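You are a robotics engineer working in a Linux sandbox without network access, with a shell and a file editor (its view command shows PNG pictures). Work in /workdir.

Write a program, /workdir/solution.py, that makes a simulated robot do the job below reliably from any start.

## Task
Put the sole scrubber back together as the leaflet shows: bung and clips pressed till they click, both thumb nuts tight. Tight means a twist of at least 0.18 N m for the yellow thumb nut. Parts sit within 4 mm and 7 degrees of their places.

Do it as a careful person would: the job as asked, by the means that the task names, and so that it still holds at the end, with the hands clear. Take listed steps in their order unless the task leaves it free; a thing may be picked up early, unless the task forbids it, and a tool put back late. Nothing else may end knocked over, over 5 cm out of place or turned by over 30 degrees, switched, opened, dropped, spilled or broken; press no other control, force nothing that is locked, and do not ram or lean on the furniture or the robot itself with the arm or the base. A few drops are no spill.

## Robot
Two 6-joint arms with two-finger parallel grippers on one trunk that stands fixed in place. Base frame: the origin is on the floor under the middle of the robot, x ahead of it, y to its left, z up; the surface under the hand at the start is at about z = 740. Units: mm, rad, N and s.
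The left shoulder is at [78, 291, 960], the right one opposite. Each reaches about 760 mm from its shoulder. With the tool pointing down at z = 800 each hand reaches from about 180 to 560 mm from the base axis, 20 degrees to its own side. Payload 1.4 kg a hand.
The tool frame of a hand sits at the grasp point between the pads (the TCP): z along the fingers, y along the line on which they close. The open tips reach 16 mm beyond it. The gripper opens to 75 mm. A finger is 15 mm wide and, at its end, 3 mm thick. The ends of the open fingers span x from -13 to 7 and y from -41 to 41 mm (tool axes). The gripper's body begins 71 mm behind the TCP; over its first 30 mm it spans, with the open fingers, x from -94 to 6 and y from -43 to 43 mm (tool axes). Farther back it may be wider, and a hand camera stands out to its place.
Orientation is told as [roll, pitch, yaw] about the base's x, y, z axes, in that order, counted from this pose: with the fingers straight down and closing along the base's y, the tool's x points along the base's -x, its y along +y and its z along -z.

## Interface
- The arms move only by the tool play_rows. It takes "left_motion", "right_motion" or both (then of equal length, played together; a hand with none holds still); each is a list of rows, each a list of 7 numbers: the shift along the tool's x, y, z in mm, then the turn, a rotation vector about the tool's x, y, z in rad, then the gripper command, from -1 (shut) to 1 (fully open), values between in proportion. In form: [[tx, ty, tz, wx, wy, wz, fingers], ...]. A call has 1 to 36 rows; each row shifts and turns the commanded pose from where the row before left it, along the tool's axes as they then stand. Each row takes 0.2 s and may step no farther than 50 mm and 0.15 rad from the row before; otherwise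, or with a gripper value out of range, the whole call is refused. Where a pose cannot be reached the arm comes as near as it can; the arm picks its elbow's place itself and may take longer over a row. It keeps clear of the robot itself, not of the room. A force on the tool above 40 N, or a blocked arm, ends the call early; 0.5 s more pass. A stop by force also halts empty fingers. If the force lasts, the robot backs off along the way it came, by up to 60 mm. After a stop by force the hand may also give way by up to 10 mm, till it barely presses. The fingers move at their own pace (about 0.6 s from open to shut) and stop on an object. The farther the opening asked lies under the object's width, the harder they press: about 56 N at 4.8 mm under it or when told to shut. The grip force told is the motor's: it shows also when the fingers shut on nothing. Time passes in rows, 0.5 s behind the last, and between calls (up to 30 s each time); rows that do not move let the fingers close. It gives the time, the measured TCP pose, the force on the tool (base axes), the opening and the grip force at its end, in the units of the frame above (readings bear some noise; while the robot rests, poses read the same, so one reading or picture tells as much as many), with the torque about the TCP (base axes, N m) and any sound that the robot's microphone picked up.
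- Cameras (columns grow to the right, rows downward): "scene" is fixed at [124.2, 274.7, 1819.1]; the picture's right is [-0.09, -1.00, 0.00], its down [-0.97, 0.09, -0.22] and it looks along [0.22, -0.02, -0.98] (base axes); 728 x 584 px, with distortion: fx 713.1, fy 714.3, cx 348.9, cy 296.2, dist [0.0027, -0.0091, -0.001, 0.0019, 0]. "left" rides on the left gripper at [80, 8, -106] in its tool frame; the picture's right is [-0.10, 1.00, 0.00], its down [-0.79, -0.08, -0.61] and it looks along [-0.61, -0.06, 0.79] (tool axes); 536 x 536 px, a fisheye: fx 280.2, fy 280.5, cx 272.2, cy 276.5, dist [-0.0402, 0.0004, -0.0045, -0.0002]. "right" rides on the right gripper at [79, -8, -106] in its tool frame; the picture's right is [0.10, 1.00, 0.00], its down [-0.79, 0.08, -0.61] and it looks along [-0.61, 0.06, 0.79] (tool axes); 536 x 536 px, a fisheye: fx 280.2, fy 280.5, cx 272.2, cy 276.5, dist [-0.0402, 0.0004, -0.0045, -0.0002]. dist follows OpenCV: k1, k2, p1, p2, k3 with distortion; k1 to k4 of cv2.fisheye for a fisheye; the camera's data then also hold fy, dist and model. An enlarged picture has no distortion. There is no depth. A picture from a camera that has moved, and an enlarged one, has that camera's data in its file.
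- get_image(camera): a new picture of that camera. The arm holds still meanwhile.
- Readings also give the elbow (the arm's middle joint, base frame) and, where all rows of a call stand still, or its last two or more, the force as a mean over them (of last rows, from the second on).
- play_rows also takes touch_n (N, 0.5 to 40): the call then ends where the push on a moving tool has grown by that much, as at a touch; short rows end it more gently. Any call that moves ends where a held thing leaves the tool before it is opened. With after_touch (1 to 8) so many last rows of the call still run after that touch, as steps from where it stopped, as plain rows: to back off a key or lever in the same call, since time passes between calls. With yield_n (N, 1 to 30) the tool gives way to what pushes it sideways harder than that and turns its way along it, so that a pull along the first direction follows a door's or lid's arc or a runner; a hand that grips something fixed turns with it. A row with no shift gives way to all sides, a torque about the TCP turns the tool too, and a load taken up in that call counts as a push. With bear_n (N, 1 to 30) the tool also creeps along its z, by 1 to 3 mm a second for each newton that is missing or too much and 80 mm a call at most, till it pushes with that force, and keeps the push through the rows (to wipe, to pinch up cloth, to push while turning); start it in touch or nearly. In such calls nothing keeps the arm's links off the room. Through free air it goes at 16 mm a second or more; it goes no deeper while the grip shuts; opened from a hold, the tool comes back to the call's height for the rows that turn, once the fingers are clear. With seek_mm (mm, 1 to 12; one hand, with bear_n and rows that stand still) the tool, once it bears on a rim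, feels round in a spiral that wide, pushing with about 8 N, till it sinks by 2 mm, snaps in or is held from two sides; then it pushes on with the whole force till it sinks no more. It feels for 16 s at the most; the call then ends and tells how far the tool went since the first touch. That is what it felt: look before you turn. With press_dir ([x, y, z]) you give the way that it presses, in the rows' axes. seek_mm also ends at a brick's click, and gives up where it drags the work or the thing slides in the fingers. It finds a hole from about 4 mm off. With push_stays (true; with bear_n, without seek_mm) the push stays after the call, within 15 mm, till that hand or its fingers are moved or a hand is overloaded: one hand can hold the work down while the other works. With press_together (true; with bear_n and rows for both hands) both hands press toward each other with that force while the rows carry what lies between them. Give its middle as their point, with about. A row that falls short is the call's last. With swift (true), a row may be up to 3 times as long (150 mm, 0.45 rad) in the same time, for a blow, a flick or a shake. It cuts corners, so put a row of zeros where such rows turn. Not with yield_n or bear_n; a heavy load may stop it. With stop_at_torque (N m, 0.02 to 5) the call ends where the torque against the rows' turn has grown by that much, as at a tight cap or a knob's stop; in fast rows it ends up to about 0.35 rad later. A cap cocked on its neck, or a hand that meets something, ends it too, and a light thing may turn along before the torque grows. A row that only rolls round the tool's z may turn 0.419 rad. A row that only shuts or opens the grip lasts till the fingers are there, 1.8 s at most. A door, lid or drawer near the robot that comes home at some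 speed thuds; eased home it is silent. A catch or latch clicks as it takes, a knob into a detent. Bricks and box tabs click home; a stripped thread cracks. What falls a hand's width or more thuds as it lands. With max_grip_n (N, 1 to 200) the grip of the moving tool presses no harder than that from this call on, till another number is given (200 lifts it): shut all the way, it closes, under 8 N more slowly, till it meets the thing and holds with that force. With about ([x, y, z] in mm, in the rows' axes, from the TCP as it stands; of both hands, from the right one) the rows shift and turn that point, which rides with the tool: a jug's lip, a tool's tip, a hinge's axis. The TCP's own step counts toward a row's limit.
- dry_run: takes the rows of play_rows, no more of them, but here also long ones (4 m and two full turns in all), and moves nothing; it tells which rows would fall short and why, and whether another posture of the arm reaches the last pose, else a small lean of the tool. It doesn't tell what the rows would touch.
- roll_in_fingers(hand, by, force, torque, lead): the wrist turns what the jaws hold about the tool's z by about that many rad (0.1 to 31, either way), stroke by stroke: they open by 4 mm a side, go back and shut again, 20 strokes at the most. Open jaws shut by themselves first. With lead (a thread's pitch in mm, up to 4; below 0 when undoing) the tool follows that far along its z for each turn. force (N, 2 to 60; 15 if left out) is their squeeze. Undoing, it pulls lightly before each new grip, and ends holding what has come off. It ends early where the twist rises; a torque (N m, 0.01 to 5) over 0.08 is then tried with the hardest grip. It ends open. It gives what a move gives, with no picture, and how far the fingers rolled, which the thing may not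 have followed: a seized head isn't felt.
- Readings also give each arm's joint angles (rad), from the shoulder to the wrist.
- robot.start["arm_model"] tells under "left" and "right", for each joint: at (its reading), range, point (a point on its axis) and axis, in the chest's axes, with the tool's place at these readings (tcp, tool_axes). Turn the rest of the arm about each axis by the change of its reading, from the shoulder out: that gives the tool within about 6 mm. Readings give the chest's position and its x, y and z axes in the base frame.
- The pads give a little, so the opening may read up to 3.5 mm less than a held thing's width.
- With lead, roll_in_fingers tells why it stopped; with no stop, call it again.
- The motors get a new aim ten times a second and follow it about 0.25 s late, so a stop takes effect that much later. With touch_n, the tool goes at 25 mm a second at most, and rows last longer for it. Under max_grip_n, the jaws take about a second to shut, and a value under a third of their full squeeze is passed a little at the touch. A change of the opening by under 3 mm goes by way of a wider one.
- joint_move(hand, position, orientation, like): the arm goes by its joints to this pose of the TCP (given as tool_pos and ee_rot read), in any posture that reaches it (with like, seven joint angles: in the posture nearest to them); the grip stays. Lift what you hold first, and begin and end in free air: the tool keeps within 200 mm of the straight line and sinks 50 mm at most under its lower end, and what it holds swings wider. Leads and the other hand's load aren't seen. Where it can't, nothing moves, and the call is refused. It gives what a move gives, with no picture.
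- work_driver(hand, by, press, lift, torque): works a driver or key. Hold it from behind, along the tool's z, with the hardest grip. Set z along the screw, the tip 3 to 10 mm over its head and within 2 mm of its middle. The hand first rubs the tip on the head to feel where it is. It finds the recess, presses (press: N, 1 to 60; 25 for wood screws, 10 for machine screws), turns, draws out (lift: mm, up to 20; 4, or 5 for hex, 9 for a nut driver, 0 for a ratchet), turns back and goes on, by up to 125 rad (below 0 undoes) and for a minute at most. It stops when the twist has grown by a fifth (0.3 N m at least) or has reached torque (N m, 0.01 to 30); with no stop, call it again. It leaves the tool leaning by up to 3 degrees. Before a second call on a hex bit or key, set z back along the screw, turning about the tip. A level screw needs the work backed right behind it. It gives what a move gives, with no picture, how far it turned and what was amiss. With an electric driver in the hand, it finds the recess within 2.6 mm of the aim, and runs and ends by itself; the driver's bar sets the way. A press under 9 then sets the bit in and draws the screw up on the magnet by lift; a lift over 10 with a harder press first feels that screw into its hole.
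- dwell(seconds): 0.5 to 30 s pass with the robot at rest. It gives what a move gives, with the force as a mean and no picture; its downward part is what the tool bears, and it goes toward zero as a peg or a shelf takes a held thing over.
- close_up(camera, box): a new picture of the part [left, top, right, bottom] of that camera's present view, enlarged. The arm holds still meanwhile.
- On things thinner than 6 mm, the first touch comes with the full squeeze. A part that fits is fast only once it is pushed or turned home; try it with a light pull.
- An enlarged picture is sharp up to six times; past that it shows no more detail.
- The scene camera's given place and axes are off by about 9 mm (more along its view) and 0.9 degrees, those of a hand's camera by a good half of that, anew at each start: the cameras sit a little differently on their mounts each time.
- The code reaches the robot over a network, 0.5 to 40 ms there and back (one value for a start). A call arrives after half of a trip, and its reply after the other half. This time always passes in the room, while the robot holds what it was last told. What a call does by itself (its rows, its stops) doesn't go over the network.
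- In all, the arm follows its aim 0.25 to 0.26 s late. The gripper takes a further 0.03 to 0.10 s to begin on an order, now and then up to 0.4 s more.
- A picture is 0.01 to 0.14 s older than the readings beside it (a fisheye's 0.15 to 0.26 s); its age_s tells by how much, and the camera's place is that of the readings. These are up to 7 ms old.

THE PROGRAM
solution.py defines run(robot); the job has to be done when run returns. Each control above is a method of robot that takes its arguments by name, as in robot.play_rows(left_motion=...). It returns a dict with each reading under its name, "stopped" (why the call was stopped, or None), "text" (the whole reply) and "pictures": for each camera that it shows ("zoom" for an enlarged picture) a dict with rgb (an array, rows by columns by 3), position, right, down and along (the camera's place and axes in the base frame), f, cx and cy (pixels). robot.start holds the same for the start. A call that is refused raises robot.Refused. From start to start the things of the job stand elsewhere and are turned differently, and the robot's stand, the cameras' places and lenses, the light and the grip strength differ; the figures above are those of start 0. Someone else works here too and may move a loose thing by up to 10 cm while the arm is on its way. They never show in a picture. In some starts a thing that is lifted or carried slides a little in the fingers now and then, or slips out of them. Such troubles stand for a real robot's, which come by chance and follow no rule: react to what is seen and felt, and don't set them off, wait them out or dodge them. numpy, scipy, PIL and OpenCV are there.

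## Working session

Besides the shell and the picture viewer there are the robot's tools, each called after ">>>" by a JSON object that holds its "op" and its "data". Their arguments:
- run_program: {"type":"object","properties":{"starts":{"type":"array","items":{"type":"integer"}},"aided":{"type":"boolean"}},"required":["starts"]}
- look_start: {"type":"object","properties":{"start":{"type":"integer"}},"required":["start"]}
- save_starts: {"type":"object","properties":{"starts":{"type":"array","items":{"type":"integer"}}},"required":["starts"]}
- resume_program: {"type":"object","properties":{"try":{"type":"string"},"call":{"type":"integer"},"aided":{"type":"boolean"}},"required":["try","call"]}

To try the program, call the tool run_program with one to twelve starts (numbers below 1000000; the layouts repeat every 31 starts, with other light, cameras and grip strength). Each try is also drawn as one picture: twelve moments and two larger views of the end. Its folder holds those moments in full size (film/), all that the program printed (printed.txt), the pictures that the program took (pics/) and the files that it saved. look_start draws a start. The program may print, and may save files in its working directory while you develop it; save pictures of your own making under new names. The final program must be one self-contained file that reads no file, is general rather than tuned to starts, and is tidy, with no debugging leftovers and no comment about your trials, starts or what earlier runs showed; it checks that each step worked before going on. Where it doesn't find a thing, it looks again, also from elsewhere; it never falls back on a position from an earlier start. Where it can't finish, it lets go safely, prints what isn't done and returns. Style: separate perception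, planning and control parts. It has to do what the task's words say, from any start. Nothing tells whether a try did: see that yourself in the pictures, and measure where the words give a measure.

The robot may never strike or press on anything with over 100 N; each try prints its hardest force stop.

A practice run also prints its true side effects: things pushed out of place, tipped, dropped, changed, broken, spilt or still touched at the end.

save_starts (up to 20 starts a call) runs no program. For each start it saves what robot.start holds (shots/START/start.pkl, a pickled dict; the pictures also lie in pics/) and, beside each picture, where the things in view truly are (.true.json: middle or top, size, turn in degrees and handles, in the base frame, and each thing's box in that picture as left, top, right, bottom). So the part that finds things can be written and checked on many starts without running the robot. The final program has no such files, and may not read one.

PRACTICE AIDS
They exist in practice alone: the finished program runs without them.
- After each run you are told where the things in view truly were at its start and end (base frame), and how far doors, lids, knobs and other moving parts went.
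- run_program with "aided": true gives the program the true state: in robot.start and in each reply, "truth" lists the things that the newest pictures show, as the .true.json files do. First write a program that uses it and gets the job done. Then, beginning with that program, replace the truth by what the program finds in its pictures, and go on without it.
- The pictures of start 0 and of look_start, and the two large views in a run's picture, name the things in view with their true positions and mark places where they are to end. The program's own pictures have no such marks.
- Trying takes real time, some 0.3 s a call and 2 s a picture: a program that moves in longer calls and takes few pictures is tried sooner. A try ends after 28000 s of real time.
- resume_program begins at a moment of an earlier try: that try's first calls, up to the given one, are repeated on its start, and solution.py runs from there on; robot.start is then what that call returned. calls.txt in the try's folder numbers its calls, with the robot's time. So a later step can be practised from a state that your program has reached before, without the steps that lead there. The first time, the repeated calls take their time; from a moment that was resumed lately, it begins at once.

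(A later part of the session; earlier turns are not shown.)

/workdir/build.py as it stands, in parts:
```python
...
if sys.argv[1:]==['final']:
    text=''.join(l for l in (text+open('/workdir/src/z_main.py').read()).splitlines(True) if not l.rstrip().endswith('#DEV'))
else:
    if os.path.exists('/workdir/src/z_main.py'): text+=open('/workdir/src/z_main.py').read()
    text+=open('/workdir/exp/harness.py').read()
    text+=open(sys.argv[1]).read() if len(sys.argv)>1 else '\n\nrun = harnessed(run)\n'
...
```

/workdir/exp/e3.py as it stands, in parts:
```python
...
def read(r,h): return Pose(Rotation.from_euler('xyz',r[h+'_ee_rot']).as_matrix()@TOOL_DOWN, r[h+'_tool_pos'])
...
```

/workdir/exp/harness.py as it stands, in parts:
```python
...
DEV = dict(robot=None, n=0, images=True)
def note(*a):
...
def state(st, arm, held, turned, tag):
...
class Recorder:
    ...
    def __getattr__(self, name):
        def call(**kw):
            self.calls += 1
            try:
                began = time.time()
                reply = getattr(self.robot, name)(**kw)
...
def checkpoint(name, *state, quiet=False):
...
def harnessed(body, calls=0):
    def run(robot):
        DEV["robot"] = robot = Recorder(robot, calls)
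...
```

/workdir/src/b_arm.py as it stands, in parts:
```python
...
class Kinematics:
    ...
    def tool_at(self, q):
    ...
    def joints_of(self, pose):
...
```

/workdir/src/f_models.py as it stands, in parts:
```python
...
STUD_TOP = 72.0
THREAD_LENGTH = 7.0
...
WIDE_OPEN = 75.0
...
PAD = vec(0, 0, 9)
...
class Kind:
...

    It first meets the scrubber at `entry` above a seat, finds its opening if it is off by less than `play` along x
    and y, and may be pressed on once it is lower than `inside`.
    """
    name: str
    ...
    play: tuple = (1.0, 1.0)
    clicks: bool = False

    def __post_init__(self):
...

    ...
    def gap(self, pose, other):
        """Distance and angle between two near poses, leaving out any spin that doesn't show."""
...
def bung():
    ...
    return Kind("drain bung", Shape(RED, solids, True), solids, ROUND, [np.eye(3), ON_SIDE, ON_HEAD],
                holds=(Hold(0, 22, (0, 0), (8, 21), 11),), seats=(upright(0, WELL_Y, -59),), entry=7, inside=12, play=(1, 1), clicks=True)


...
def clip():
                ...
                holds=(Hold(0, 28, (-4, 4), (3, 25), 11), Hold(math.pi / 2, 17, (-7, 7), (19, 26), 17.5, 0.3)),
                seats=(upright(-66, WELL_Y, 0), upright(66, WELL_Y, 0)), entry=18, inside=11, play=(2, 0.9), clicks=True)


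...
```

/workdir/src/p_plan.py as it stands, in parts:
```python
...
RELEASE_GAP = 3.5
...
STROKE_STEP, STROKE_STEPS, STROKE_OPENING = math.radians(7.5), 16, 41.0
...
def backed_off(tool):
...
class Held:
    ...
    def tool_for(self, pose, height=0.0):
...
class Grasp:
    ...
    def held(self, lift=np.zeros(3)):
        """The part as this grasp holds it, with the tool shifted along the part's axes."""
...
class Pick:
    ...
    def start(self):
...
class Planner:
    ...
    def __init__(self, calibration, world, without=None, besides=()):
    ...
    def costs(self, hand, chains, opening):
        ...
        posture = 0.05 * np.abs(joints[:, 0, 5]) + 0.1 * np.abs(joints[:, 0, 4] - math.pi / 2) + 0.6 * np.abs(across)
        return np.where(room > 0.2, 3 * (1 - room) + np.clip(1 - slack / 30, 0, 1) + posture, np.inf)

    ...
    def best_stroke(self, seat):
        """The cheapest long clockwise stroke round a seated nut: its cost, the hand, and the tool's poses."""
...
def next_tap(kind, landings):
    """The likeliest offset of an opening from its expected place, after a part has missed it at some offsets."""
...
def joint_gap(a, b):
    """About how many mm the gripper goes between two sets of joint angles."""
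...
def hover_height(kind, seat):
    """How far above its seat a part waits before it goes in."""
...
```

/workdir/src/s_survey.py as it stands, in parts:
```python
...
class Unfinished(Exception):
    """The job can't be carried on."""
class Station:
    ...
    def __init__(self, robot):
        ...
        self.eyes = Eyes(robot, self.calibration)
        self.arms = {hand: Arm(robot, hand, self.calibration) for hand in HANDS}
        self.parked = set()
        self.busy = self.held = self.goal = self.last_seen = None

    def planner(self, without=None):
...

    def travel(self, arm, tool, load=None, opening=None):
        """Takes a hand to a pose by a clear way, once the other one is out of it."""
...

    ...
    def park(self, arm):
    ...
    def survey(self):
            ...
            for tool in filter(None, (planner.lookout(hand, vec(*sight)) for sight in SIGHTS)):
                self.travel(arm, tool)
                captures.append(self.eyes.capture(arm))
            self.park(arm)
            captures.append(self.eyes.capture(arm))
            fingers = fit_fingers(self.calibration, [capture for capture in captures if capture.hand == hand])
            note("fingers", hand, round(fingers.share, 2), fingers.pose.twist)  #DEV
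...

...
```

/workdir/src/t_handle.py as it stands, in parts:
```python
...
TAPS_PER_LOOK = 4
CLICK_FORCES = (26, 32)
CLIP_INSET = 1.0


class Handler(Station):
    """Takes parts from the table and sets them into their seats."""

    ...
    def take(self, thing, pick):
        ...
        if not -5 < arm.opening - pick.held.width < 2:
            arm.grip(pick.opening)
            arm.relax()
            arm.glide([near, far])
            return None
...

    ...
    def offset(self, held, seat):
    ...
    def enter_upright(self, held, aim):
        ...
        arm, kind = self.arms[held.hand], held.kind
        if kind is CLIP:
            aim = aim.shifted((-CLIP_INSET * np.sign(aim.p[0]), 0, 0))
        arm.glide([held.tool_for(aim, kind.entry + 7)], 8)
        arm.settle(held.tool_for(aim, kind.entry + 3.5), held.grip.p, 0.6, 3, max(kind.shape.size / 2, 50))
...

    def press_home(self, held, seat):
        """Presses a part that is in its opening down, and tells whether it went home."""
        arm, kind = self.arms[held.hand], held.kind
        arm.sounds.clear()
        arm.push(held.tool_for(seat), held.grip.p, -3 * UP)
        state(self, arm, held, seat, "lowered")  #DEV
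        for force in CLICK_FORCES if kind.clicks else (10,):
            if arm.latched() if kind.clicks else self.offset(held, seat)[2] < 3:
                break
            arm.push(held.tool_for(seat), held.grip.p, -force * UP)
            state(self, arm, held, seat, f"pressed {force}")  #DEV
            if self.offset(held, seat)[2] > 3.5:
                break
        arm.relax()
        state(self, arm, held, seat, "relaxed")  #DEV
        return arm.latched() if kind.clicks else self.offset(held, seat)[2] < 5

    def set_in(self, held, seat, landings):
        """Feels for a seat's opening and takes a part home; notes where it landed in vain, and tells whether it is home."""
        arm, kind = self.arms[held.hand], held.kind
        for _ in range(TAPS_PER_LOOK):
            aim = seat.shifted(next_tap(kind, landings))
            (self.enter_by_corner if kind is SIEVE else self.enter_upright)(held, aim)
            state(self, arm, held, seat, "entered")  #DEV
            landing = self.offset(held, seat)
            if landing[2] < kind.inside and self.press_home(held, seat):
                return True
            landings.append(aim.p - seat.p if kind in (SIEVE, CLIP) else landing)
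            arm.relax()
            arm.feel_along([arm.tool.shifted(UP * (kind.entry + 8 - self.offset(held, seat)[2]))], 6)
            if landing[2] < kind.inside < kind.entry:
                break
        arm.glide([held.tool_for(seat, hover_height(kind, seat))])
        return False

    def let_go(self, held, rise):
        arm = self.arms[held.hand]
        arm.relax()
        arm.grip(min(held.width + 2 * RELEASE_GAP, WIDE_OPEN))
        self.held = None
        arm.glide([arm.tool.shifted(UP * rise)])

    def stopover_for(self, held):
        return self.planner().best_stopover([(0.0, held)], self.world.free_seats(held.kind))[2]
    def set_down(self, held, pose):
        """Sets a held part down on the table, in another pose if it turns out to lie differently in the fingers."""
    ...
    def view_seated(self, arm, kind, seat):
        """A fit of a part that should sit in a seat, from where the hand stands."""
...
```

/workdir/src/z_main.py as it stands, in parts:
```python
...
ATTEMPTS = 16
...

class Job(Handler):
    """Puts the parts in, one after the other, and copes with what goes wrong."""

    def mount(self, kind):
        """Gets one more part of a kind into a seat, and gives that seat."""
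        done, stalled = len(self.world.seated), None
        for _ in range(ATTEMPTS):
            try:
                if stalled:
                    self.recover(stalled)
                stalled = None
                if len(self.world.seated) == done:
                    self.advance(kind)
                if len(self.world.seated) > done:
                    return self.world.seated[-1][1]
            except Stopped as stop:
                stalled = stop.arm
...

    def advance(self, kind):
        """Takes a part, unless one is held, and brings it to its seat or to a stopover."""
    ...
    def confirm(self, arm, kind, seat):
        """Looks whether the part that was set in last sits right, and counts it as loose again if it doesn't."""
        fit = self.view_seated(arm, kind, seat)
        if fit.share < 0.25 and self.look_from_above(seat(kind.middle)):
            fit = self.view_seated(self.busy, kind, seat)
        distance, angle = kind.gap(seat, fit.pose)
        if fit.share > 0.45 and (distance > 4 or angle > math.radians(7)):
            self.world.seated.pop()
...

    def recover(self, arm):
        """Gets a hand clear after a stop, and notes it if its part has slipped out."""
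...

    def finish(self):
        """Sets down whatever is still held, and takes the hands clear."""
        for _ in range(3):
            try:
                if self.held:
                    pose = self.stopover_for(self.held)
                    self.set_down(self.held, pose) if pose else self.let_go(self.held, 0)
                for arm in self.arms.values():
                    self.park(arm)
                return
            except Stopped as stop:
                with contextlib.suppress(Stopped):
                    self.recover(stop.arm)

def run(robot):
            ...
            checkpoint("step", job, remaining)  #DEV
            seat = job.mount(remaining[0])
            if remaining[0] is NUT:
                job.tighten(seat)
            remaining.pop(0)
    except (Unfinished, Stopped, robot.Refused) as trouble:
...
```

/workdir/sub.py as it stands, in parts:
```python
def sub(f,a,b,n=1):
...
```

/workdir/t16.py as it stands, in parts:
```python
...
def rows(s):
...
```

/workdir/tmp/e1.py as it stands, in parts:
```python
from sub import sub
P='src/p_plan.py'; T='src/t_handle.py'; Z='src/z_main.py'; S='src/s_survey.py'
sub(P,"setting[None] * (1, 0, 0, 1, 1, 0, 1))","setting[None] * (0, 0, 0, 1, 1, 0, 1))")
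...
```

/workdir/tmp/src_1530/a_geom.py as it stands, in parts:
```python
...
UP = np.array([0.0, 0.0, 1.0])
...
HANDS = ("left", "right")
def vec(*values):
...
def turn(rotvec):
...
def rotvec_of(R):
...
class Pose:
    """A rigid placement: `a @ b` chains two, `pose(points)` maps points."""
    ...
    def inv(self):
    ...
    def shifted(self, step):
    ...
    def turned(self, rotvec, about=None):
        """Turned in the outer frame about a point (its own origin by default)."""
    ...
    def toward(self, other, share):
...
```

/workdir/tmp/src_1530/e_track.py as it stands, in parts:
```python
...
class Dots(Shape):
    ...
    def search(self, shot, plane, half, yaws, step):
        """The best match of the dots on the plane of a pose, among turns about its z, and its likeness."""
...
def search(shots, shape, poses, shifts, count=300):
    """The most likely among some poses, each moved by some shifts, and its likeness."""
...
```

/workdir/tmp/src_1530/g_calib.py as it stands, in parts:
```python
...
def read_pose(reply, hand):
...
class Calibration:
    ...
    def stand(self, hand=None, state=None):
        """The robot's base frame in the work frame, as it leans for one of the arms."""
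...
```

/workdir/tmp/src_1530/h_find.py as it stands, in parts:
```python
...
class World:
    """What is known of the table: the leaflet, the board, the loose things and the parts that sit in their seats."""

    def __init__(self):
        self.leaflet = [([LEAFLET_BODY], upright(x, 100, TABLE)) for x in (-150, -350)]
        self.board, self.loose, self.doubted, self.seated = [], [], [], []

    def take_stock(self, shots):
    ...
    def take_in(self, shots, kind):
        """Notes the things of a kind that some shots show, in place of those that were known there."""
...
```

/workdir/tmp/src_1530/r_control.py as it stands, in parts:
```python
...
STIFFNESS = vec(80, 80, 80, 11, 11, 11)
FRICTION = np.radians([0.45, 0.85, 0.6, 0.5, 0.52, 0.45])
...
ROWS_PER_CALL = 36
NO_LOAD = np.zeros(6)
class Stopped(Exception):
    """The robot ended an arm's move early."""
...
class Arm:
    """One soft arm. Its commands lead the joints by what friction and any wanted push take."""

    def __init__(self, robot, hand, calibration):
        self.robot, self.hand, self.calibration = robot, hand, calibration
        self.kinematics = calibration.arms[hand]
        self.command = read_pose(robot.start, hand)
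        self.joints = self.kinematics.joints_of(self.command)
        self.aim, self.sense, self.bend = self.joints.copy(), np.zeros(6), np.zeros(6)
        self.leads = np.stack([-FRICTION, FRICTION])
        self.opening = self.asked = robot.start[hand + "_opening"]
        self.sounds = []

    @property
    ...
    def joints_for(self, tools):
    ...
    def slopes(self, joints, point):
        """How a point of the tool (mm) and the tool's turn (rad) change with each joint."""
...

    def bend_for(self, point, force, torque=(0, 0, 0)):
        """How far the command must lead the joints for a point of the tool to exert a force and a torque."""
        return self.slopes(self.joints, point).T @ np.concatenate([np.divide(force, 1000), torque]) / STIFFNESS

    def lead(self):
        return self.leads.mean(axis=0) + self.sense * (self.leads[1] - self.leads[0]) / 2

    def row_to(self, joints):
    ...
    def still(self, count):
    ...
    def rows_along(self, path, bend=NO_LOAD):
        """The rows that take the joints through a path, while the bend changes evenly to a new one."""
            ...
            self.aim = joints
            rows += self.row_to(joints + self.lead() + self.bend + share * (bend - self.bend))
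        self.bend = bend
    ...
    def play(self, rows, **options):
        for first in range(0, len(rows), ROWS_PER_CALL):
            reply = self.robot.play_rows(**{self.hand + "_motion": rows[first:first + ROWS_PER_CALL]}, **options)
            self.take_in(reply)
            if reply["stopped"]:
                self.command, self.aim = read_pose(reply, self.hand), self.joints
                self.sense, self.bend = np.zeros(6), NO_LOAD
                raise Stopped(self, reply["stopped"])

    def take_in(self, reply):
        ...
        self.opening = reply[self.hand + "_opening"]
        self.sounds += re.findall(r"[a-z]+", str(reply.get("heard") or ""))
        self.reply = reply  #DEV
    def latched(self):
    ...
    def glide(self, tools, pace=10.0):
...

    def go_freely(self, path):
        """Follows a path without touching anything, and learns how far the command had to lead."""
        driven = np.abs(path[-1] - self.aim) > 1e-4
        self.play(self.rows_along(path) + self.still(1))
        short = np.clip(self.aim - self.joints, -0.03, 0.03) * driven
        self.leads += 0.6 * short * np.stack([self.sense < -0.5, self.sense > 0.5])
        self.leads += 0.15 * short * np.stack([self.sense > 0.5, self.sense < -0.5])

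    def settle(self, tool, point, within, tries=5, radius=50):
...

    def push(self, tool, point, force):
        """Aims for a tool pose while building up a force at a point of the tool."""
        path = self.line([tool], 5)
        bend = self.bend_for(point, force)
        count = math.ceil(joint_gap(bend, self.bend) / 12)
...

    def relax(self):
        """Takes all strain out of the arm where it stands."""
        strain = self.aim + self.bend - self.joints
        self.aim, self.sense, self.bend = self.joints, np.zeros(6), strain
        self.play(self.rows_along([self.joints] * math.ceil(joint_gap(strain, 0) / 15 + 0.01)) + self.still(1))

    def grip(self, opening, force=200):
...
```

```bash
cd /workdir && cat ins.sh; ./ins.sh 017_start0 017_start1 017_start2 017_start18 017_start21 2>&1 | cut -c1-420
```

```text
#!/bin/bash
# ins.sh RUN : one line per part with its landings
for r in "$@"; do echo "== $r"; grep -a "PLAN\|entered\|lowered\|pressed\|  done\|STOPPED\|out of reach\|set down\|heard: pop\|Error" runs/$r/notes.txt | python3 -c "
import sys,re
line='';last=''
for l in sys.stdin:
    n=l[1:4].strip(); v=re.findall(r'\[([-\d. ]+)\]',l[11:]); v=[round(float(x),1) for x in v[0].split()] if v else []
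    if 'PLAN' in l:
        if last!=n:
            print(line) if line else 0; line=n+' '+l.split('PLAN ')[1].split(' [')[0].split()[-1]+':'
        last=n
    elif 'entered' in l: line+=' E(%g,%g,%g)'%tuple(v)
    elif 'lowered' in l: line+=' L(%g,%g,%g)'%tuple(v)+('*' if 'snap' in l else '')
    elif 'pressed' in l: line+=' P%s:%g'%(l.split('pressed ')[1][:2],v[2])+('*' if 'snap' in l else '')
    elif ' done' in l: line+=' done '+l.split('share ')[1][:4]+' '+str([round(float(x),1) for x in re.findall(r'\[([-\d. ]+)\]',l[11:])[1].split()])
    elif 'STOPPED' in l: line+=' STOP:'+l.split('): ')[1][:14]
    elif 'set down' in l: line+=' setdown'
    elif 'out of reach' in l: line+=' SHORT'
    elif 'pop' in l: line+=' POP'
    else: line+=' '+l.strip()[-60:]
print(line)" | cut -c1-${W:-330}; done
== 017_start0
24 bung: E(-1.5,-1.3,7.4) L(-1.5,-1.4,7.5) P26:3.6 E(-0.6,-1,7.1) L(-0.7,-1.1,7.2) P26:3.2 P32:-0 E(-0.5,-0.7,7) L(-0.6,-0.6,7.1) P26:2.7 P32:-1.2 E(-0.3,-0.4,6.9) L(-0.5,-0.8,6.8) P26:2.4 P32:-1.9 E(-0,1.2,4.5) L(-0.2,0.8,4.3) P26:-4.5* done 0.97 [-0.5, 0.6, 0.5]
92 sieve: E(-1.6,0,25.5) L(-0,0.3,1.2) done 1.00 [-0.4, 0.7, -0.4]
116 brush: E(0.3,0.9,9.8) E(-0.2,0.8,4.4) L(-0.4,0.7,0.5) done 0.73 [0.0, 0.1, 0.1]
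148 clip: E(-0.4,0.5,6.5) L(0.7,-0.3,-1.3) P26:-6.3 P32:-10.8* done 0.83 [0.8, 0.6, -0.7]
173 clip: setdown
196 clip: E(-0.9,0.9,7.8) L(-1,0.8,-0.1)* done 0.80 [-0.3, -0.1, -0.4]
220 brush: E(-0.3,-1.8,54.6) L(-0.2,-0.8,-0.2) done 0.50 [-0.0, -0.2, 0.2]
243 brush: E(-0.2,-1.2,56.9) L(0.8,-0.7,-0.5) done 0.47 [0.2, -0.1, 0.4]
269 nut: E(-0.4,0.8,0.4) L(-0.3,0.5,0.9) done 0.76 [-0.3, 0.4, 0.8] STOP:the held thing STOP:the held thing STOP:the torque gre done 0.75 [-0.2, 0.1, 0.4]
327 nut: E(0.4,2,5.8) E(0.1,0.1,0.8) L(-0,-0.2,1.2) done 0.84 [-0.0, 0.4, 0.8] STOP:the held thing done 0.77 [-0.3, 0.3, 0.4]
393 bottle: E(-1.1,0.7,11.4) L(-1.2,0.6,-0.6) done 0.79 [-0.1, -0.1, 0.1]
== 017_start1
26 bung: E(3.3,2.7,6.9) L(3.4,2.3,7) P26:3.8 E(2.8,2.3,7) L(2.9,2.2,7.1) P26:3.4 P32:3.4 E(0.1,0.2,5.6) L(0.2,0.9,6.5) P26:-2* done 0.98 [-0.2, 0.5, 0.5]
73 sieve:
77 sieve:
89 sieve:
101 sieve:
113 sieve: E(4.7,1,36.9) E(2.9,3.4,37.4) E(6.6,4.5,49.2) E(-6.3,3.4,49.5) E(0.7,-8.7,32.3) E(-4.1,3.1,33.3) E(1.4,1.8,26.1) L(-2.1,0.7,-0.8) done 0.99 [-2.2, -0.5, -1.4]
186 brush: E(1.8,-0.7,5) L(1.6,-1,1.1) done 0.72 [-0.1, 0.0, 0.1]
213 clip: E(0.8,-0.2,6.1) L(2.3,-0.6,-1.1) P26:-7.7 STOP:the arm was bl E(-0.8,-0.1,7.8) L(-1.8,-0.1,-0.7)* done 0.75 [-0.9, -0.3, -0.2]
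250 clip: setdown
270 clip: E(-2.1,0.1,8.7) L(-2,0.7,-0.3)* done 0.77 [-1.0, -0.3, -0.4]
292 brush: STOP:the held thing
318 brush: E(-1.1,-0.1,57.2) L(-0.1,-0.8,0.4) done 0.56 [-0.5, 0.0, 0.4]
344 brush:
357 brush: E(4.1,0.9,67.8) E(-0.7,-1.5,55) L(-0,-0.6,0.3) done 0.46 [-0.3, 0.7, 0.8]
397 nut:
409 nut:
421 nut:
433 nut:
445 nut:
457 nut: STOP:the force on t STOP:the force on t STOP:the force on t POP STOP:the force on t POP STOP:the force on t STOP:the force on t STOP:the force on t STOP:the force on t STOP:the force on t STOP:the force on t STOP:the force on t STOP:the force on t STOP:the force on t
== 017_start2
20 bung: E(0.4,0.5,5.3) L(0.1,0.4,5.3) P26:-1* done 0.97 [-0.4, 0.8, 0.2]
43 sieve:
45 sieve: E(-2,-0.5,22.4) L(-0.6,1.3,0.9) done 0.97 [-1.1, 0.9, -0.6]
69 brush: E(-0.6,1.2,4.4) L(-1,0.9,2.5) done 0.78 [0.0, 0.0, 0.1]
95 clip: E(-1.9,0.7,8.2) L(-1.9,0.6,-0.6) P26:-3.5 P32:-8 E(-0.9,-1.6,16) E(-1.3,2,16.1) E(-1.1,-1.7,15.5) E(-2.2,0.8,6.3) L(-2,0.1,-1.9) P26:-4.6 P32:-8.3 E(-4.2,-0.8,16.1) E(1.6,0.4,6.2) L(0.7,0.9,-1.3)* done 0.81 [1.7, 0.5, -1.1]
174 clip: E(2,0.2,7.8) L(0.8,1,0.7)* done 0.90 [0.6, 0.3, 0.5]
199 brush: E(0.6,0.3,55.7) L(-0.4,-0.5,0.3) done 0.52 [-0.3, 0.4, 1.0]
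225 brush: STOP:the held thing
247 brush: setdown
269 brush: E(0.6,-1.1,56.4) L(0.3,-1,-0.1) done 0.69 [-0.2, -0.1, 0.9]
296 nut: E(0.3,0.8,0.7) L(0.2,0.7,0.9) done 0.73 [0.1, 0.6, 0.7] STOP:the held thing STOP:the torque gre done 0.78 [-0.1, 0.2, 0.5]
355 nut: E(0.2,0.9,1.1) L(-0.1,0.6,1.1) done 0.83 [-0.0, 0.6, 0.8] STOP:the held thing done 0.76 [-0.0, 0.6, 0.3]
414 bottle: E(0.9,0.6,10.4) L(0,0.5,-0.1) done 0.79 [-0.7, -0.5, 0.1]
== 017_start18
26 bung: E(-0.1,0.1,5.9) L(-0.2,-0.1,6) P26:-4.5* done 0.98 [-0.4, 0.5, 0.4]
50 sieve: E(0,0.2,26.5) L(-0.4,0.7,0.7) done 1.00 [-0.8, 1.4, -0.1]
74 brush: E(1,0.5,5.7) L(1,0.1,0.6) done 0.77 [0.0, 0.6, 0.1]
99 clip: E(0,0.7,15.5) E(0.8,0.3,15.4) E(0.7,0.9,8.6) L(1,1.1,1.5)* done 0.83 [1.7, 0.6, -0.8]
138 clip: E(-3.6,3.3,18.5) E(-1.6,-0.8,7.3) L(-0.6,-0.6,0.7)* done 0.87 [-0.5, -0.4, 0.3]
173 brush: E(-0.2,0.5,59) L(-0,-0.3,-0.5) done 0.49 [-0.3, -0.3, 0.2]
199 brush: E(-5.8,4.4,69.1) E(0.9,-0.7,55) L(0.8,-1.2,10) STOP:the arm was bl E(1.1,-1.6,49.3) L(1.6,-1.9,-4.3) done 0.44 [0.0, 0.2, 0.8]
239 nut: E(0.3,0.1,0.2) L(0.1,-0.4,-0) done 0.86 [0.0, 0.4, 1.0] STOP:the held thing STOP:the torque gre done 0.90 [-0.1, -0.1, 0.5]
301 nut: E(-1.8,4.9,6.2) E(-2.7,4.8,6.1) E(-0.7,0.3,0.8) L(-0.7,-0,1.2) done 0.73 [-0.5, 0.2, 0.7] STOP:the torque gre done 0.83 [0.2, -0.1, 0.6]
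377 bottle: E(-0.2,0.3,9.9) L(-0.3,0.1,0.1) done 0.74 [0.0, -0.7, 0.2]
== 017_start21
26 bung: E(0.4,0.6,5.8) L(0.3,0.4,5.9) P26:-1.7* done 0.98 [-0.0, 0.5, 0.5]
53 sieve: E(-1,0.8,26.6) L(-0.1,1.2,1.5) done 1.00 [-0.8, 1.4, -0.2]
76 brush: E(0.5,0.8,3.5) L(0.1,0.8,0.9) done 0.73 [-0.0, 0.4, 0.1]
100 clip: E(-2,0.8,15.9) E(-3.4,-0.8,10.7) L(-1.2,-0.3,1.8) P26:-6.5* POP E(-0.4,-0.2,6.8) L(-1,-0.1,-0.3) P26:-5.5* done 0.78 [-0.8, -0.8, 0.1]
149 clip: E(-1,1.2,17) E(-2.8,0.8,16.6) E(0.4,1.8,6) L(-0.1,1.9,-0.1)* POP E(-0.6,-0.6,6.1) L(-0.6,0.6,-0.6)* done 0.89 [-2.1, -0.2, -0.3]
199 brush: E(0.5,-0.1,56.3) L(0.2,-1,-0.3) done 0.52 [-0.7, -0.2, 0.8]
223 brush: E(-1.3,0.7,56.9) L(-1.2,0.2,-0.6) done 0.48 [0.2, 0.2, 0.7]
252 nut: E(-3.2,4.2,6.2) E(-1.3,1,5.3) E(-1.2,0.9,5.2) E(-0.5,-0,0.6) L(-0.2,-0.6,0.2) done 0.83 [-0.4, -0.0, 0.6] STOP:the held thing STOP:the held thing STOP:the held thing STOP:the torque gre done 0.82 [-0.2, 0.4, 0.2]
337 nut: E(-0.2,2.1,6) E(-0.2,0.3,0.5) L(-0.1,0.3,0.8) done 0.75 [-0.3, 0.2, 0.9] STOP:the held thing STOP:the held thing done 0.82 [-0.3, 0.3, 0.2]
400 bottle: E(1.2,-1.3,18.7) E(-0.4,0,9.2) L(-0.3,0.1,-0.5) done 0.69 [0.3, -0.5, -0.4]
```

```bash
cd /workdir && for s in 0 1 2 18 21; do echo "== $s"; grep -a "PLAN\|settled\|entered" runs/017_start$s/notes.txt | python3 -c "
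import sys,re
line='';last=''
for l in sys.stdin:
    n=l[1:4].strip(); v=re.findall(r'\[([-\d. ]+)\]',l[11:]); v=[[round(float(x),1) for x in w.split()] for w in v]
    if 'PLAN' in l:
        if last!=n: line+=' | '+l.split('PLAN ')[1].split(' [')[0].split()[-1]+':'
        last=n
    elif 'settled' in l: line+=' S(%g,%g)'%tuple(v[0][:2])
    else: line+='E(%g,%g,%g)'%tuple(v[0])
print(re.sub(r'\| sieve:[^|]*','',line))"; done
```

```text
== 0
 | bung: S(-0.1,-0.5)E(-1.5,-1.3,7.4) S(-0.2,0.3)E(-0.6,-1,7.1) S(-0.2,-0)E(-0.5,-0.7,7) S(-0.2,0.4)E(-0.3,-0.4,6.9) S(-0.3,-0.1)E(-0,1.2,4.5) | brush: S(0.9,0.9)E(0.3,0.9,9.8) S(0.2,0.3)E(-0.2,0.8,4.4) | clip: S(-0.8,-0.8)E(-0.4,0.5,6.5) | clip: | clip: S(-1.3,-1.1)E(-0.9,0.9,7.8) | brush: S(-0.2,0)E(-0.3,-1.8,54.6) | brush: S(0.8,1)E(-0.2,-1.2,56.9) | nut: S(-0,0.3)E(-0.4,0.8,0.4) | nut: S(-0.1,-0.6)E(0.4,2,5.8) S(0.1,0.4)E(0.1,0.1,0.8) | bottle: S(-0.5,-0.1)E(-1.1,0.7,11.4)
== 1
 | bung: S(0.4,-0)E(3.3,2.7,6.9) S(1.1,1.1)E(2.8,2.3,7) S(3,2.7)E(0.1,0.2,5.6) | brush: S(-3.9,-3.4)E(1.8,-0.7,5) | clip: S(0.3,-0.1)E(0.8,-0.2,6.1) S(0.4,-1.1)E(-0.8,-0.1,7.8) | clip: | clip: S(-0.2,-0.4)E(-2.1,0.1,8.7) | brush: | brush: S(1.4,-1.6)E(-1.1,-0.1,57.2) | brush: | brush: S(5.4,7.2)E(4.1,0.9,67.8) S(4.6,9.6)E(-0.7,-1.5,55) | nut: | nut: | nut: | nut: | nut: | nut:
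== 2
 | bung: S(0.4,0.1)E(0.4,0.5,5.3) | brush: S(-0.9,-1.3)E(-0.6,1.2,4.4) | clip: S(0.3,-0.2)E(-1.9,0.7,8.2) S(0.9,-0)E(-0.9,-1.6,16) S(-1,-0.8)E(-1.3,2,16.1) S(-0.4,2)E(-1.1,-1.7,15.5) S(0.2,-0)E(-2.2,0.8,6.3) S(0.4,0.4)E(-4.2,-0.8,16.1) S(1.4,0.8)E(1.6,0.4,6.2) | clip: S(0.5,0)E(2,0.2,7.8) | brush: S(0.8,2.5)E(0.6,0.3,55.7) | brush: | brush: | brush: S(1.3,-0.8)E(0.6,-1.1,56.4) | nut: S(0.3,-0.1)E(0.3,0.8,0.7) | nut: S(-0,0.2)E(0.2,0.9,1.1) | bottle: S(-2.1,-3.5)E(0.9,0.6,10.4)
== 18
 | bung: S(-0.4,-0.8)E(-0.1,0.1,5.9) | brush: S(-0.3,-0.4)E(1,0.5,5.7) | clip: S(-1.1,-0.7)E(0,0.7,15.5) S(-0.2,1.6)E(0.8,0.3,15.4) S(-0.2,-0.8)E(0.7,0.9,8.6) | clip: S(0.6,-1.3)E(-3.6,3.3,18.5) S(-0.3,0.6)E(-1.6,-0.8,7.3) | brush: S(-0,0.5)E(-0.2,0.5,59) | brush: S(-0.9,-1)E(-5.8,4.4,69.1) S(0.1,-0.3)E(0.9,-0.7,55) S(-0.4,-0.2)E(1.1,-1.6,49.3) | nut: S(0.6,0.4)E(0.3,0.1,0.2) | nut: S(-0.1,0.3)E(-1.8,4.9,6.2) S(-0.3,0.1)E(-2.7,4.8,6.1) S(0.3,-0.9)E(-0.7,0.3,0.8) | bottle: S(-0.7,1)E(-0.2,0.3,9.9)
== 21
 | bung: S(0.3,0.3)E(0.4,0.6,5.8) | brush: S(0.2,-0.7)E(0.5,0.8,3.5) | clip: S(0.4,-0.7)E(-2,0.8,15.9) S(-1.9,1.3)E(-3.4,-0.8,10.7) S(2.1,-1.8)E(-0.4,-0.2,6.8) | clip: S(-0.1,-0.1)E(-1,1.2,17) S(2.5,-1.9)E(-2.8,0.8,16.6) S(-0.4,0.1)E(0.4,1.8,6) S(0,-0.1)E(-0.6,-0.6,6.1) | brush: S(-0.1,0.1)E(0.5,-0.1,56.3) | brush: S(-2.1,-2.4)E(-1.3,0.7,56.9) | nut: S(-1.1,2)E(-3.2,4.2,6.2) S(1.8,-1.1)E(-1.3,1,5.3) S(0.1,-0.4)E(-1.2,0.9,5.2) S(0.3,-0.5)E(-0.5,-0,0.6) | nut: S(0.1,1.2)E(-0.2,2.1,6) S(-0.3,0.1)E(-0.2,0.3,0.5) | bottle: S(-1.5,1)E(1.2,-1.3,18.7) S(0.1,-0.6)E(-0.4,0,9.2)
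```

```bash
cd /workdir && cat > /tmp/e.py <<'E'
from sub import sub
f='src/r_control.py'
sub(f,'''    def __init__(self, robot, hand, calibration):
        self.robot, self.hand, self.calibration = robot, hand, calibration
        self.kinematics = calibration.arms[hand]
        self.command = read_pose(robot.start, hand)
        self.joints = self.kinematics.joints_of(self.command)
        self.aim, self.sense, self.bend = self.joints.copy(), np.zeros(6), np.zeros(6)
        self.leads = np.stack([-FRICTION, FRICTION])
        self.opening = self.asked = robot.start[hand + "_opening"]
        self.sounds = []
''','''    def __init__(self, robot, hand, calibration, both):
        self.robot, self.hand, self.calibration, self.both = robot, hand, calibration, both
        self.kinematics = calibration.arms[hand]
        self.joints = self.kinematics.joints_of(read_pose(robot.start, hand))
        self.anchor(read_pose(robot.start, hand))
        self.friction = FRICTION
        self.opening = self.asked = robot.start[hand + "_opening"]
        self.sounds, self.twist = [], 0.0

    def anchor(self, command):
        """Drops the present aim, and takes note of the pose that the robot is now commanded to."""
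        self.command, self.aim, self.sense = command, self.joints, np.zeros(6)
        self.bend = self.kinematics.joints_of(command) - self.joints
''')
sub(f,'''    def bend_for(self, point, force, torque=(0, 0, 0)):
        """How far the command must lead the joints for a point of the tool to exert a force and a torque."""
        return self.slopes(self.joints, point).T @ np.concatenate([np.divide(force, 1000), torque]) / STIFFNESS

    def lead(self):
        return self.leads.mean(axis=0) + self.sense * (self.leads[1] - self.leads[0]) / 2
''','''    def bend_for(self, point, force):
        """How far the command must lead the joints for a point of the tool to exert a force."""
        return self.slopes(self.joints, point)[:3].T @ force / 1000 / STIFFNESS
''')
sub(f,'''joints + self.lead() + self.bend''','''joints + self.sense * self.friction + self.bend''')
sub(f,'''        for first in range(0, len(rows), ROWS_PER_CALL):
            reply = self.robot.play_rows(**{self.hand + "_motion": rows[first:first + ROWS_PER_CALL]}, **options)
            self.take_in(reply)
            if reply["stopped"]:
                self.command, self.aim = read_pose(reply, self.hand), self.joints
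                self.sense, self.bend = np.zeros(6), NO_LOAD
                raise Stopped(self, reply["stopped"])
''','''        """Plays some rows as far as the robot can follow them, and raises Stopped unless that is to their end."""
        for first in range(0, len(rows), ROWS_PER_CALL):
            wanted = rows[first:first + ROWS_PER_CALL]
            count = self.rows_in_reach(wanted)
            reply = self.robot.play_rows(**{self.hand + "_motion": wanted[:count] or self.still(1)}, **options)
            self.take_in(reply)
            if reply["stopped"]:
                for arm in self.both.values():
                    arm.anchor(read_pose(reply, arm.hand))
                raise Stopped(self, reply["stopped"])
            if count < len(wanted):
                for row in rows[first + count:][::-1]:
                    self.command = self.command @ Pose(turn(row[3:6]), row[:3]).inv()
                self.anchor(self.command)
                raise Stopped(self, "a pose was out of reach")

    def rows_in_reach(self, rows):
        if not np.any(np.array(rows)[:, :6]):
            return len(rows)
        short = re.search(r"fall short: row (\\d+)", self.robot.dry_run(**{self.hand + "_motion": rows})["text"])
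        return int(short[1]) - 1 if short else len(rows)
''')
sub(f,'''        self.sounds += re''','''        self.twist = reply[self.hand + "_moment"][2]
        self.sounds += re''')
sub(f,'''    def go_freely(self, path):
        """Follows a path without touching anything, and learns how far the command had to lead."""
        driven = np.abs(path[-1] - self.aim) > 1e-4
        self.play(self.rows_along(path) + self.still(1))
        short = np.clip(self.aim - self.joints, -0.03, 0.03) * driven
        self.leads += 0.6 * short * np.stack([self.sense < -0.5, self.sense > 0.5])
        self.leads += 0.15 * short * np.stack([self.sense > 0.5, self.sense < -0.5])
''','''    def go_freely(self, path, wait=0):
        """Follows a path without touching anything, and learns of the joints' friction and the command's drift."""
        driven = np.abs(path[-1] - self.aim) > 1e-4
        self.play(self.still(wait) + self.rows_along(path) + self.still(1))
        short = np.clip(self.aim - self.joints, -0.025, 0.025) * driven * (np.abs(self.sense) > 0.5)
        self.friction = np.clip(self.friction + 0.2 * short * self.sense, 0.4 * FRICTION, 1.8 * FRICTION)
        self.command = self.kinematics.tool_at(self.kinematics.joints_of(self.command) - 0.38 * short)
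''')
sub(f,'''    def push(self, tool, point, force):
        """Aims for a tool pose while building up a force at a point of the tool."""
        path = self.line([tool], 5)
''','''    def push(self, tools, point, force):
        """Aims along straight lines between tool poses while building up a force at a point of the tool."""
        path = self.line(tools, 5)
''')
sub(f,'''    def relax(self):
        """Takes all strain out of the arm where it stands."""
        strain = self.aim + self.bend - self.joints
        self.aim, self.sense, self.bend = self.joints, np.zeros(6), strain
        self.play(self.rows_along([self.joints] * math.ceil(joint_gap(strain, 0) / 15 + 0.01)) + self.still(1))
''','''    def relax(self, bend=NO_LOAD):
        """Takes the strain out of the arm where it stands, all but some bend."""
        self.anchor(self.command)
        self.play(self.rows_along([self.joints] * math.ceil(joint_gap(self.bend, bend) / 15 + 0.01), bend) + self.still(1))

    def wind(self, path, force, torque):
        """Shuts the fingers lightly and follows a path; tells whether it got to the end without meeting a torque."""
        self.asked = 0
        try:
            self.play(self.still(1) + self.rows_along(path) + self.still(1), max_grip_n=force, stop_at_torque=torque)
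        except Stopped as stop:
            if not re.search("torque|left the tool", str(stop)):
                raise
            return False
        return True
''')

f='src/s_survey.py'
sub(f,'''        self.arms = {hand: Arm(robot, hand, self.calibration) for hand in HANDS}
''','''        self.arms = {}
        self.arms.update({hand: Arm(robot, hand, self.calibration, self.arms) for hand in HANDS})
''')
sub(f,'''    def travel(self''','''    @contextlib.contextmanager
    def guarded(self):
        """Ends a block where the robot stops, and gets the hand clear."""
        try:
            yield
        except Stopped as stop:
            self.world.in_vain.append(stop.arm.tool)
            with contextlib.suppress(Stopped):
                self.recover(stop.arm)

    def recover(self, arm):
        """Lifts a hand after a stop, and notes it if its part has slipped out."""
        note("RECOVER", arm.hand, arm.opening, arm.tool.p)  #DEV
        if self.held:
            arm.grip(0)
        if self.held and arm.opening < 0.5 * self.held.width:
            self.last_seen, self.held = arm.tool(self.held.grip.p), None
        if not self.held:
            arm.grip(min(arm.opening + 2 * RELEASE_GAP, WIDE_OPEN))
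        arm.glide([arm.tool.shifted(UP * np.clip(STUD_TOP + 30 - arm.tool.p[2], 0, 40))])

    def travel(self''')
sub(f,'''                self.travel(arm, tool)
                captures.append(self.eyes.capture(arm))
            self.park(arm)
            captures.append(self.eyes.capture(arm))
''','''                with self.guarded():
                    self.travel(arm, tool)
                    captures.append(self.eyes.capture(arm))
            with self.guarded():
                self.park(arm)
            captures.append(self.eyes.capture(arm))
''')
sub('src/h_find.py','''        self.board, self.loose, self.doubted, self.seated = [], [], [], []
''','''        self.board, self.loose, self.doubted, self.seated, self.in_vain = [], [], [], [], []
''')
sub('src/h_find.py','''the loose things and the parts that sit in their seats."""''','''the loose things and the parts that sit in their seats.

    It also keeps the things that a close look didn't bear out, and the tool poses that were tried in vain.
    """''')
sub('src/p_plan.py','''        return np.where(room > 0.2, 3 * (1 - room)''','''        for tried in self.world.in_vain:
            gaps = np.array([(np.linalg.norm(chain[0].p - tried.p) / 50, np.linalg.norm(chain[0].R - tried.R) / 0.3) for chain in chains])
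            posture += np.exp(-np.sum(gaps ** 2, axis=1))
        return np.where(room > 0.2, 3 * (1 - room)''')

f='src/t_handle.py'
sub(f,'''CLICK_FORCES = (26, 32)
CLIP_INSET = 1.0
''','''LIGHT_PUSH = 3.0
CLIP_INSET, CLIP_OUTSET = 2.3, 2.5
''')
sub(f,'''            arm.grip(pick.opening)
            arm.relax()
''','''            self.world.in_vain.append(pick.tool)
            arm.grip(pick.opening)
            arm.relax()
''')
sub(f,'''        if kind is CLIP:
            aim = aim.shifted((-CLIP_INSET * np.sign(aim.p[0]), 0, 0))
''','')
s=open(f).read()
a=s.index('    def press_home('); b=s.index('    def stopover_for(')
s=s[:a]+'''    def press_home(self, held, seat):
        """Presses a part that is in its opening down, a clip along its end plate, and tells whether it went home."""
        arm, kind, outward = self.arms[held.hand], held.kind, outward_of(held.kind, seat)
        aim = seat.shifted(CLIP_OUTSET * outward)
        way = [held.tool_for(aim, self.offset(held, seat)[2])] if outward.any() else []
        arm.sounds.clear()
        with contextlib.suppress(Stopped):
            for force in (LIGHT_PUSH, *kind.forces):
                arm.push([*way, held.tool_for(aim)], held.grip.p, 1.5 * outward - force * UP)
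                state(self, arm, held, seat, f"pressed {force:.0f}")  #DEV
                way, height = [], self.offset(held, seat)[2]
                if (arm.latched() if kind.clicks else height < 3) or (force > 20 and height > 3):
                    break
        return arm.latched() if kind.clicks else self.offset(held, seat)[2] < min(kind.inside, 12)

    def set_in(self, held, seat, landings):
        """Feels for a seat's opening and takes a part home; notes where it landed in vain, and tells whether it is home."""
        arm, kind = self.arms[held.hand], held.kind
        middle, drift = seat.shifted(-CLIP_INSET * outward_of(kind, seat)), np.zeros(3)
        for _ in range(TAPS_PER_LOOK):
            aim = middle.shifted(next_tap(kind, landings) - drift)
            (self.enter_by_corner if kind is SIEVE else self.enter_upright)(held, aim)
            state(self, arm, held, seat, "entered")  #DEV
            landing = self.offset(held, middle)
            if landing[2] < kind.inside and self.press_home(held, seat):
                return True
            if kind is not SIEVE:
                drift = (drift + np.clip(landing + middle.p - aim.p, -2, 2) * (1, 1, 0)) / 2
            landings.append(aim.p - middle.p if kind is SIEVE else landing)
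            arm.relax()
            arm.feel_along([arm.tool.shifted(UP * (kind.entry + 8 - self.offset(held, seat)[2]))], 6)
            if landing[2] < kind.inside < kind.entry:
                break
        arm.glide([held.tool_for(seat, hover_height(kind, seat))])
        return False

    def let_go(self, held, rise):
        arm = self.arms[held.hand]
        arm.relax(arm.bend_for(held.grip.p, -LIGHT_PUSH * UP * held.kind.clicks))
        arm.grip(min(held.width + 2 * RELEASE_GAP, WIDE_OPEN))
        self.held = None
        arm.glide([arm.tool.shifted(UP * rise)])

'''+s[b:]
s=s.replace('''class Handler(Station):''','''def outward_of(kind, seat):
    """The way from a clip's seat to its end plate; no way for other parts."""
    return vec(np.sign(seat.p[0]) * (kind is CLIP), 0, 0)


class Handler(Station):''')
open(f,'w').write(s)

f='src/f_models.py'
sub(f,'''    and y, and may be pressed on once it is lower than `inside`.
''','''    and y, and may be pressed on with growing `forces` once it is lower than `inside`.
''')
sub(f,'''    clicks: bool = False
''','''    forces: tuple = (10,)
    clicks: bool = False
''')
sub(f,'''play=(1, 1), clicks=True''','''play=(1, 1), forces=(26, 32), clicks=True''')
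sub(f,'''play=(2, 0.9), clicks=True''','''play=(3, 0.9), forces=(12, 24, 32), clicks=True''')

f='src/z_main.py'
s=open(f).read()
a=s.index('    def mount('); b=s.index('    def advance(')
s=s[:a]+'''    def mount(self, kind):
        """Gets one more part of a kind into its seat, and a nut tight."""
        world, done = self.world, len(self.world.seated)
        world.in_vain.clear()
        for _ in range(ATTEMPTS):
            with self.guarded():
                if len(world.seated) == done:
                    self.advance(kind)
                if len(world.seated) > done and (kind is not NUT or self.tighten(world.seated[-1][1])):
                    return
        raise Unfinished(f"the {kind.name} would not go into its place")

'''+s[b:]
a=s.index('    def recover('); b=s.index('def run(')
s=s[:a]+'''    def finish(self):
        """Sets down whatever is still held, and takes the hands clear."""
        for _ in range(3):
            with self.guarded():
                if self.held:
                    pose = self.stopover_for(self.held)
                    self.set_down(self.held, pose) if pose else self.let_go(self.held, 0)
                for arm in self.arms.values():
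                    self.park(arm)
                return


'''+s[b:]
s=s.replace('''            seat = job.mount(remaining[0])
            if remaining[0] is NUT:
                job.tighten(seat)
''','''            job.mount(remaining[0])
''').replace('class Job(Handler)','class Job(Fitter)')
s=s.replace('''        fit = self.view_seated(arm, kind, seat)
        if fit.share < 0.25 and''','''        sprung = kind.clicks and not arm.latched()
        fit = self.view_seated(arm, kind, seat)
        if fit.share < 0.25 and''').replace('''        if fit.share > 0.45 and (distance''','''        if sprung or fit.share > 0.45 and (distance''')
open(f,'w').write(s)
E
PYTHONPATH=. python3 /tmp/e.py && cat > src/u_nuts.py <<'E'


# =============================================================================
# Control: thumb nuts
# =============================================================================

THREAD_PITCH = 1.15
RUNNING_GRIP, RUNNING_TORQUE = 22, 0.13
TIGHT_TWIST, TWIST_STEP, TWIST_STEPS = 0.42, math.radians(4), 9
MOST_TURNS = 9


class Fitter(Handler):
    """Runs the thumb nuts down their studs, by strokes about the vertical, and twists them tight."""

    def tighten(self, seat):
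        """Tells whether it got the nut on a seat down and tight; counts a nut that isn't there as lost."""
        home = seat.shifted(-THREAD_LENGTH * UP)
        cost, hand, stroke = self.planner().best_stroke(home)
        if hand is None:
            raise Unfinished("no hand has room to turn the thumb nut")
        note("STROKES", hand, len(stroke), round(cost, 1), "tilt", 180 - np.degrees(stroke[0].lean).round())  #DEV
        arm = self.arms[hand]
        self.travel(arm, backed_off(stroke[0]).shifted(UP * THREAD_LENGTH), opening=STROKE_OPENING)
        fit = self.view_seated(arm, NUT, home.toward(seat, 0.5))
        checkpoint("nut", self, seat)  #DEV
        height = np.clip(fit.pose.p[2] - home.p[2] - 2, 0, 5) if fit.share > 0.4 else 3.0
        arm.glide([stroke[0].shifted(UP * height)], 5)
        tight = self.run_down(arm, stroke, height)
        arm.relax()
        lost = arm.opening < 10
        arm.grip(STROKE_OPENING)
        arm.glide([backed_off(arm.tool)], 8)
        fit = self.view_seated(arm, NUT, home)
        if lost and fit.share < 0.4:
            self.world.seated.pop()
            self.last_seen = seat.p
        return tight and not (fit.share > 0.6 and NUT.gap(home, fit.pose)[0] > 4)

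    def run_down(self, arm, stroke, height):
        """Turns a nut from some height over its home until it is tight, and tells whether it got so."""
        angle, free_twists = STROKE_STEP * (len(stroke) - 1), [0.08]
        for _ in range(math.ceil(MOST_TURNS * 2 * math.pi / angle)):
            tools = [tool.shifted(UP * height) for tool in stroke]
            self.open_and_return(arm, tools)
            ran = arm.wind(arm.joints_for(tools[1:]), RUNNING_GRIP, RUNNING_TORQUE)
            log_stroke(self, arm, tools[-1], "ran" if ran else "STUCK")  #DEV
            height = max(height - THREAD_PITCH * tools[0].gap(arm.tool)[1] / (2 * math.pi), 0)
            if ran and arm.opening < 10:
                return False
            if ran:
                free_twists.append(arm.twist)
                continue
            self.open_and_return(arm, tools)
            if self.twist_tight(arm, tools, max(np.median(free_twists), 0.08)):
                return True
        return False

    def open_and_return(self, arm, tools):
        """Lets go of the nut and goes back to the first of a stroke's poses."""
        path = arm.joints_for(tools)
        arm.asked = STROKE_OPENING
        arm.go_freely(path[:max(np.abs(path - arm.joints).sum(axis=1).argmin(), 1)][::-1], wait=1)
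        arm.settle(tools[0], PAD, 2.0, tries=2)
        log_stroke(self, arm, tools[0], "  back")  #DEV

    def twist_tight(self, arm, tools, free_twist):
        """Grips a nut hard and twists it step by step; tells whether it came to bear the torque that is wanted."""
        arm.grip(0)
        for count in range(1, min(TWIST_STEPS, int((len(tools) - 1) * STROKE_STEP / TWIST_STEP)) + 1):
            tool = tools[0].turned(-UP * count * TWIST_STEP, tools[0](PAD))
            arm.feel_along([tool], 4)
            lag = math.degrees(rotvec_of(arm.tool.R @ tool.R.T)[2])
            log_stroke(self, arm, tool, f"twist {count}")  #DEV
            if lag > 6 or lag > 2.5 and arm.twist - free_twist > TIGHT_TWIST:
                return True
        arm.relax()
        return False
E
cat >> exp/harness.py <<'E'


def log_stroke(st, arm, tool, tag):
    S = st.calibration.stand()
    near = [t for t in DEV.get("truth", []) if "nut" in t["name"] and np.linalg.norm(S(vec(*t["centre"]))[:2] - tool(PAD)[:2]) < 15]
    note("  ", tag, (near[0]["yaw"], near[0]["centre"][2]) if near else "", "lag %.1f" % np.degrees(rotvec_of(arm.tool.R @ tool.R.T))[2], "off", (arm.tool(PAD) - tool(PAD)).round(1),
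         "F", vec(*arm.reply[arm.hand + "_force"]).round(), "Mz", arm.twist, "open", arm.opening, "grip", arm.reply[arm.hand + "_grasp_force"], "fr", np.degrees(arm.friction), arm.sounds[-2:])
E
python3 - <<'E'
from sub import sub
sub('exp/harness.py','''            self.calls += 1
            try:
                began''','''            if name == "dry_run":
                reply = self.robot.dry_run(**kw)
                "short" in reply["text"] and note("SHORT", reply["text"][:260])
                return reply
            self.calls += 1
            try:
                began''')
sub('ins.sh','''grep -a "PLAN\\|entered''','''grep -a "SHORT\\|STROKES\\|twist \\|PLAN\\|entered''')
sub('ins.sh','''    elif 'entered' in l:''','''    elif 'SHORT' in l: line+=' SHORT'
    elif 'STROKES' in l: line+=' S'+l.split('STROKES ')[1].strip().replace(' ','/')
    elif 'twist ' in l: line+=' T'+l.split('lag ')[1].split()[0]+'/'+l.split('Mz ')[1].split()[0]
    elif 'entered' in l:''')
sub('ins.sh',"l.split('pressed ')[1][:2],v[2])","l.split('pressed ')[1].split()[0],v[2])")
E
cat runs/018_start1/calls.txt | head -5; grep -n "lead\b\|leads" src/*.py exp/harness.py; python3 build.py; python3 -c "import solution"
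```

```text
1 0.1 s dry_run
2 0.1 s dry_run
3 0.2 s dry_run
4 0.2 s dry_run
5 0.2 s dry_run
src/r_control.py:24:    """One soft arm. Its commands lead the joints by what friction and any wanted push take."""
src/r_control.py:54:        """How far the command must lead the joints for a point of the tool to exert a force."""
```

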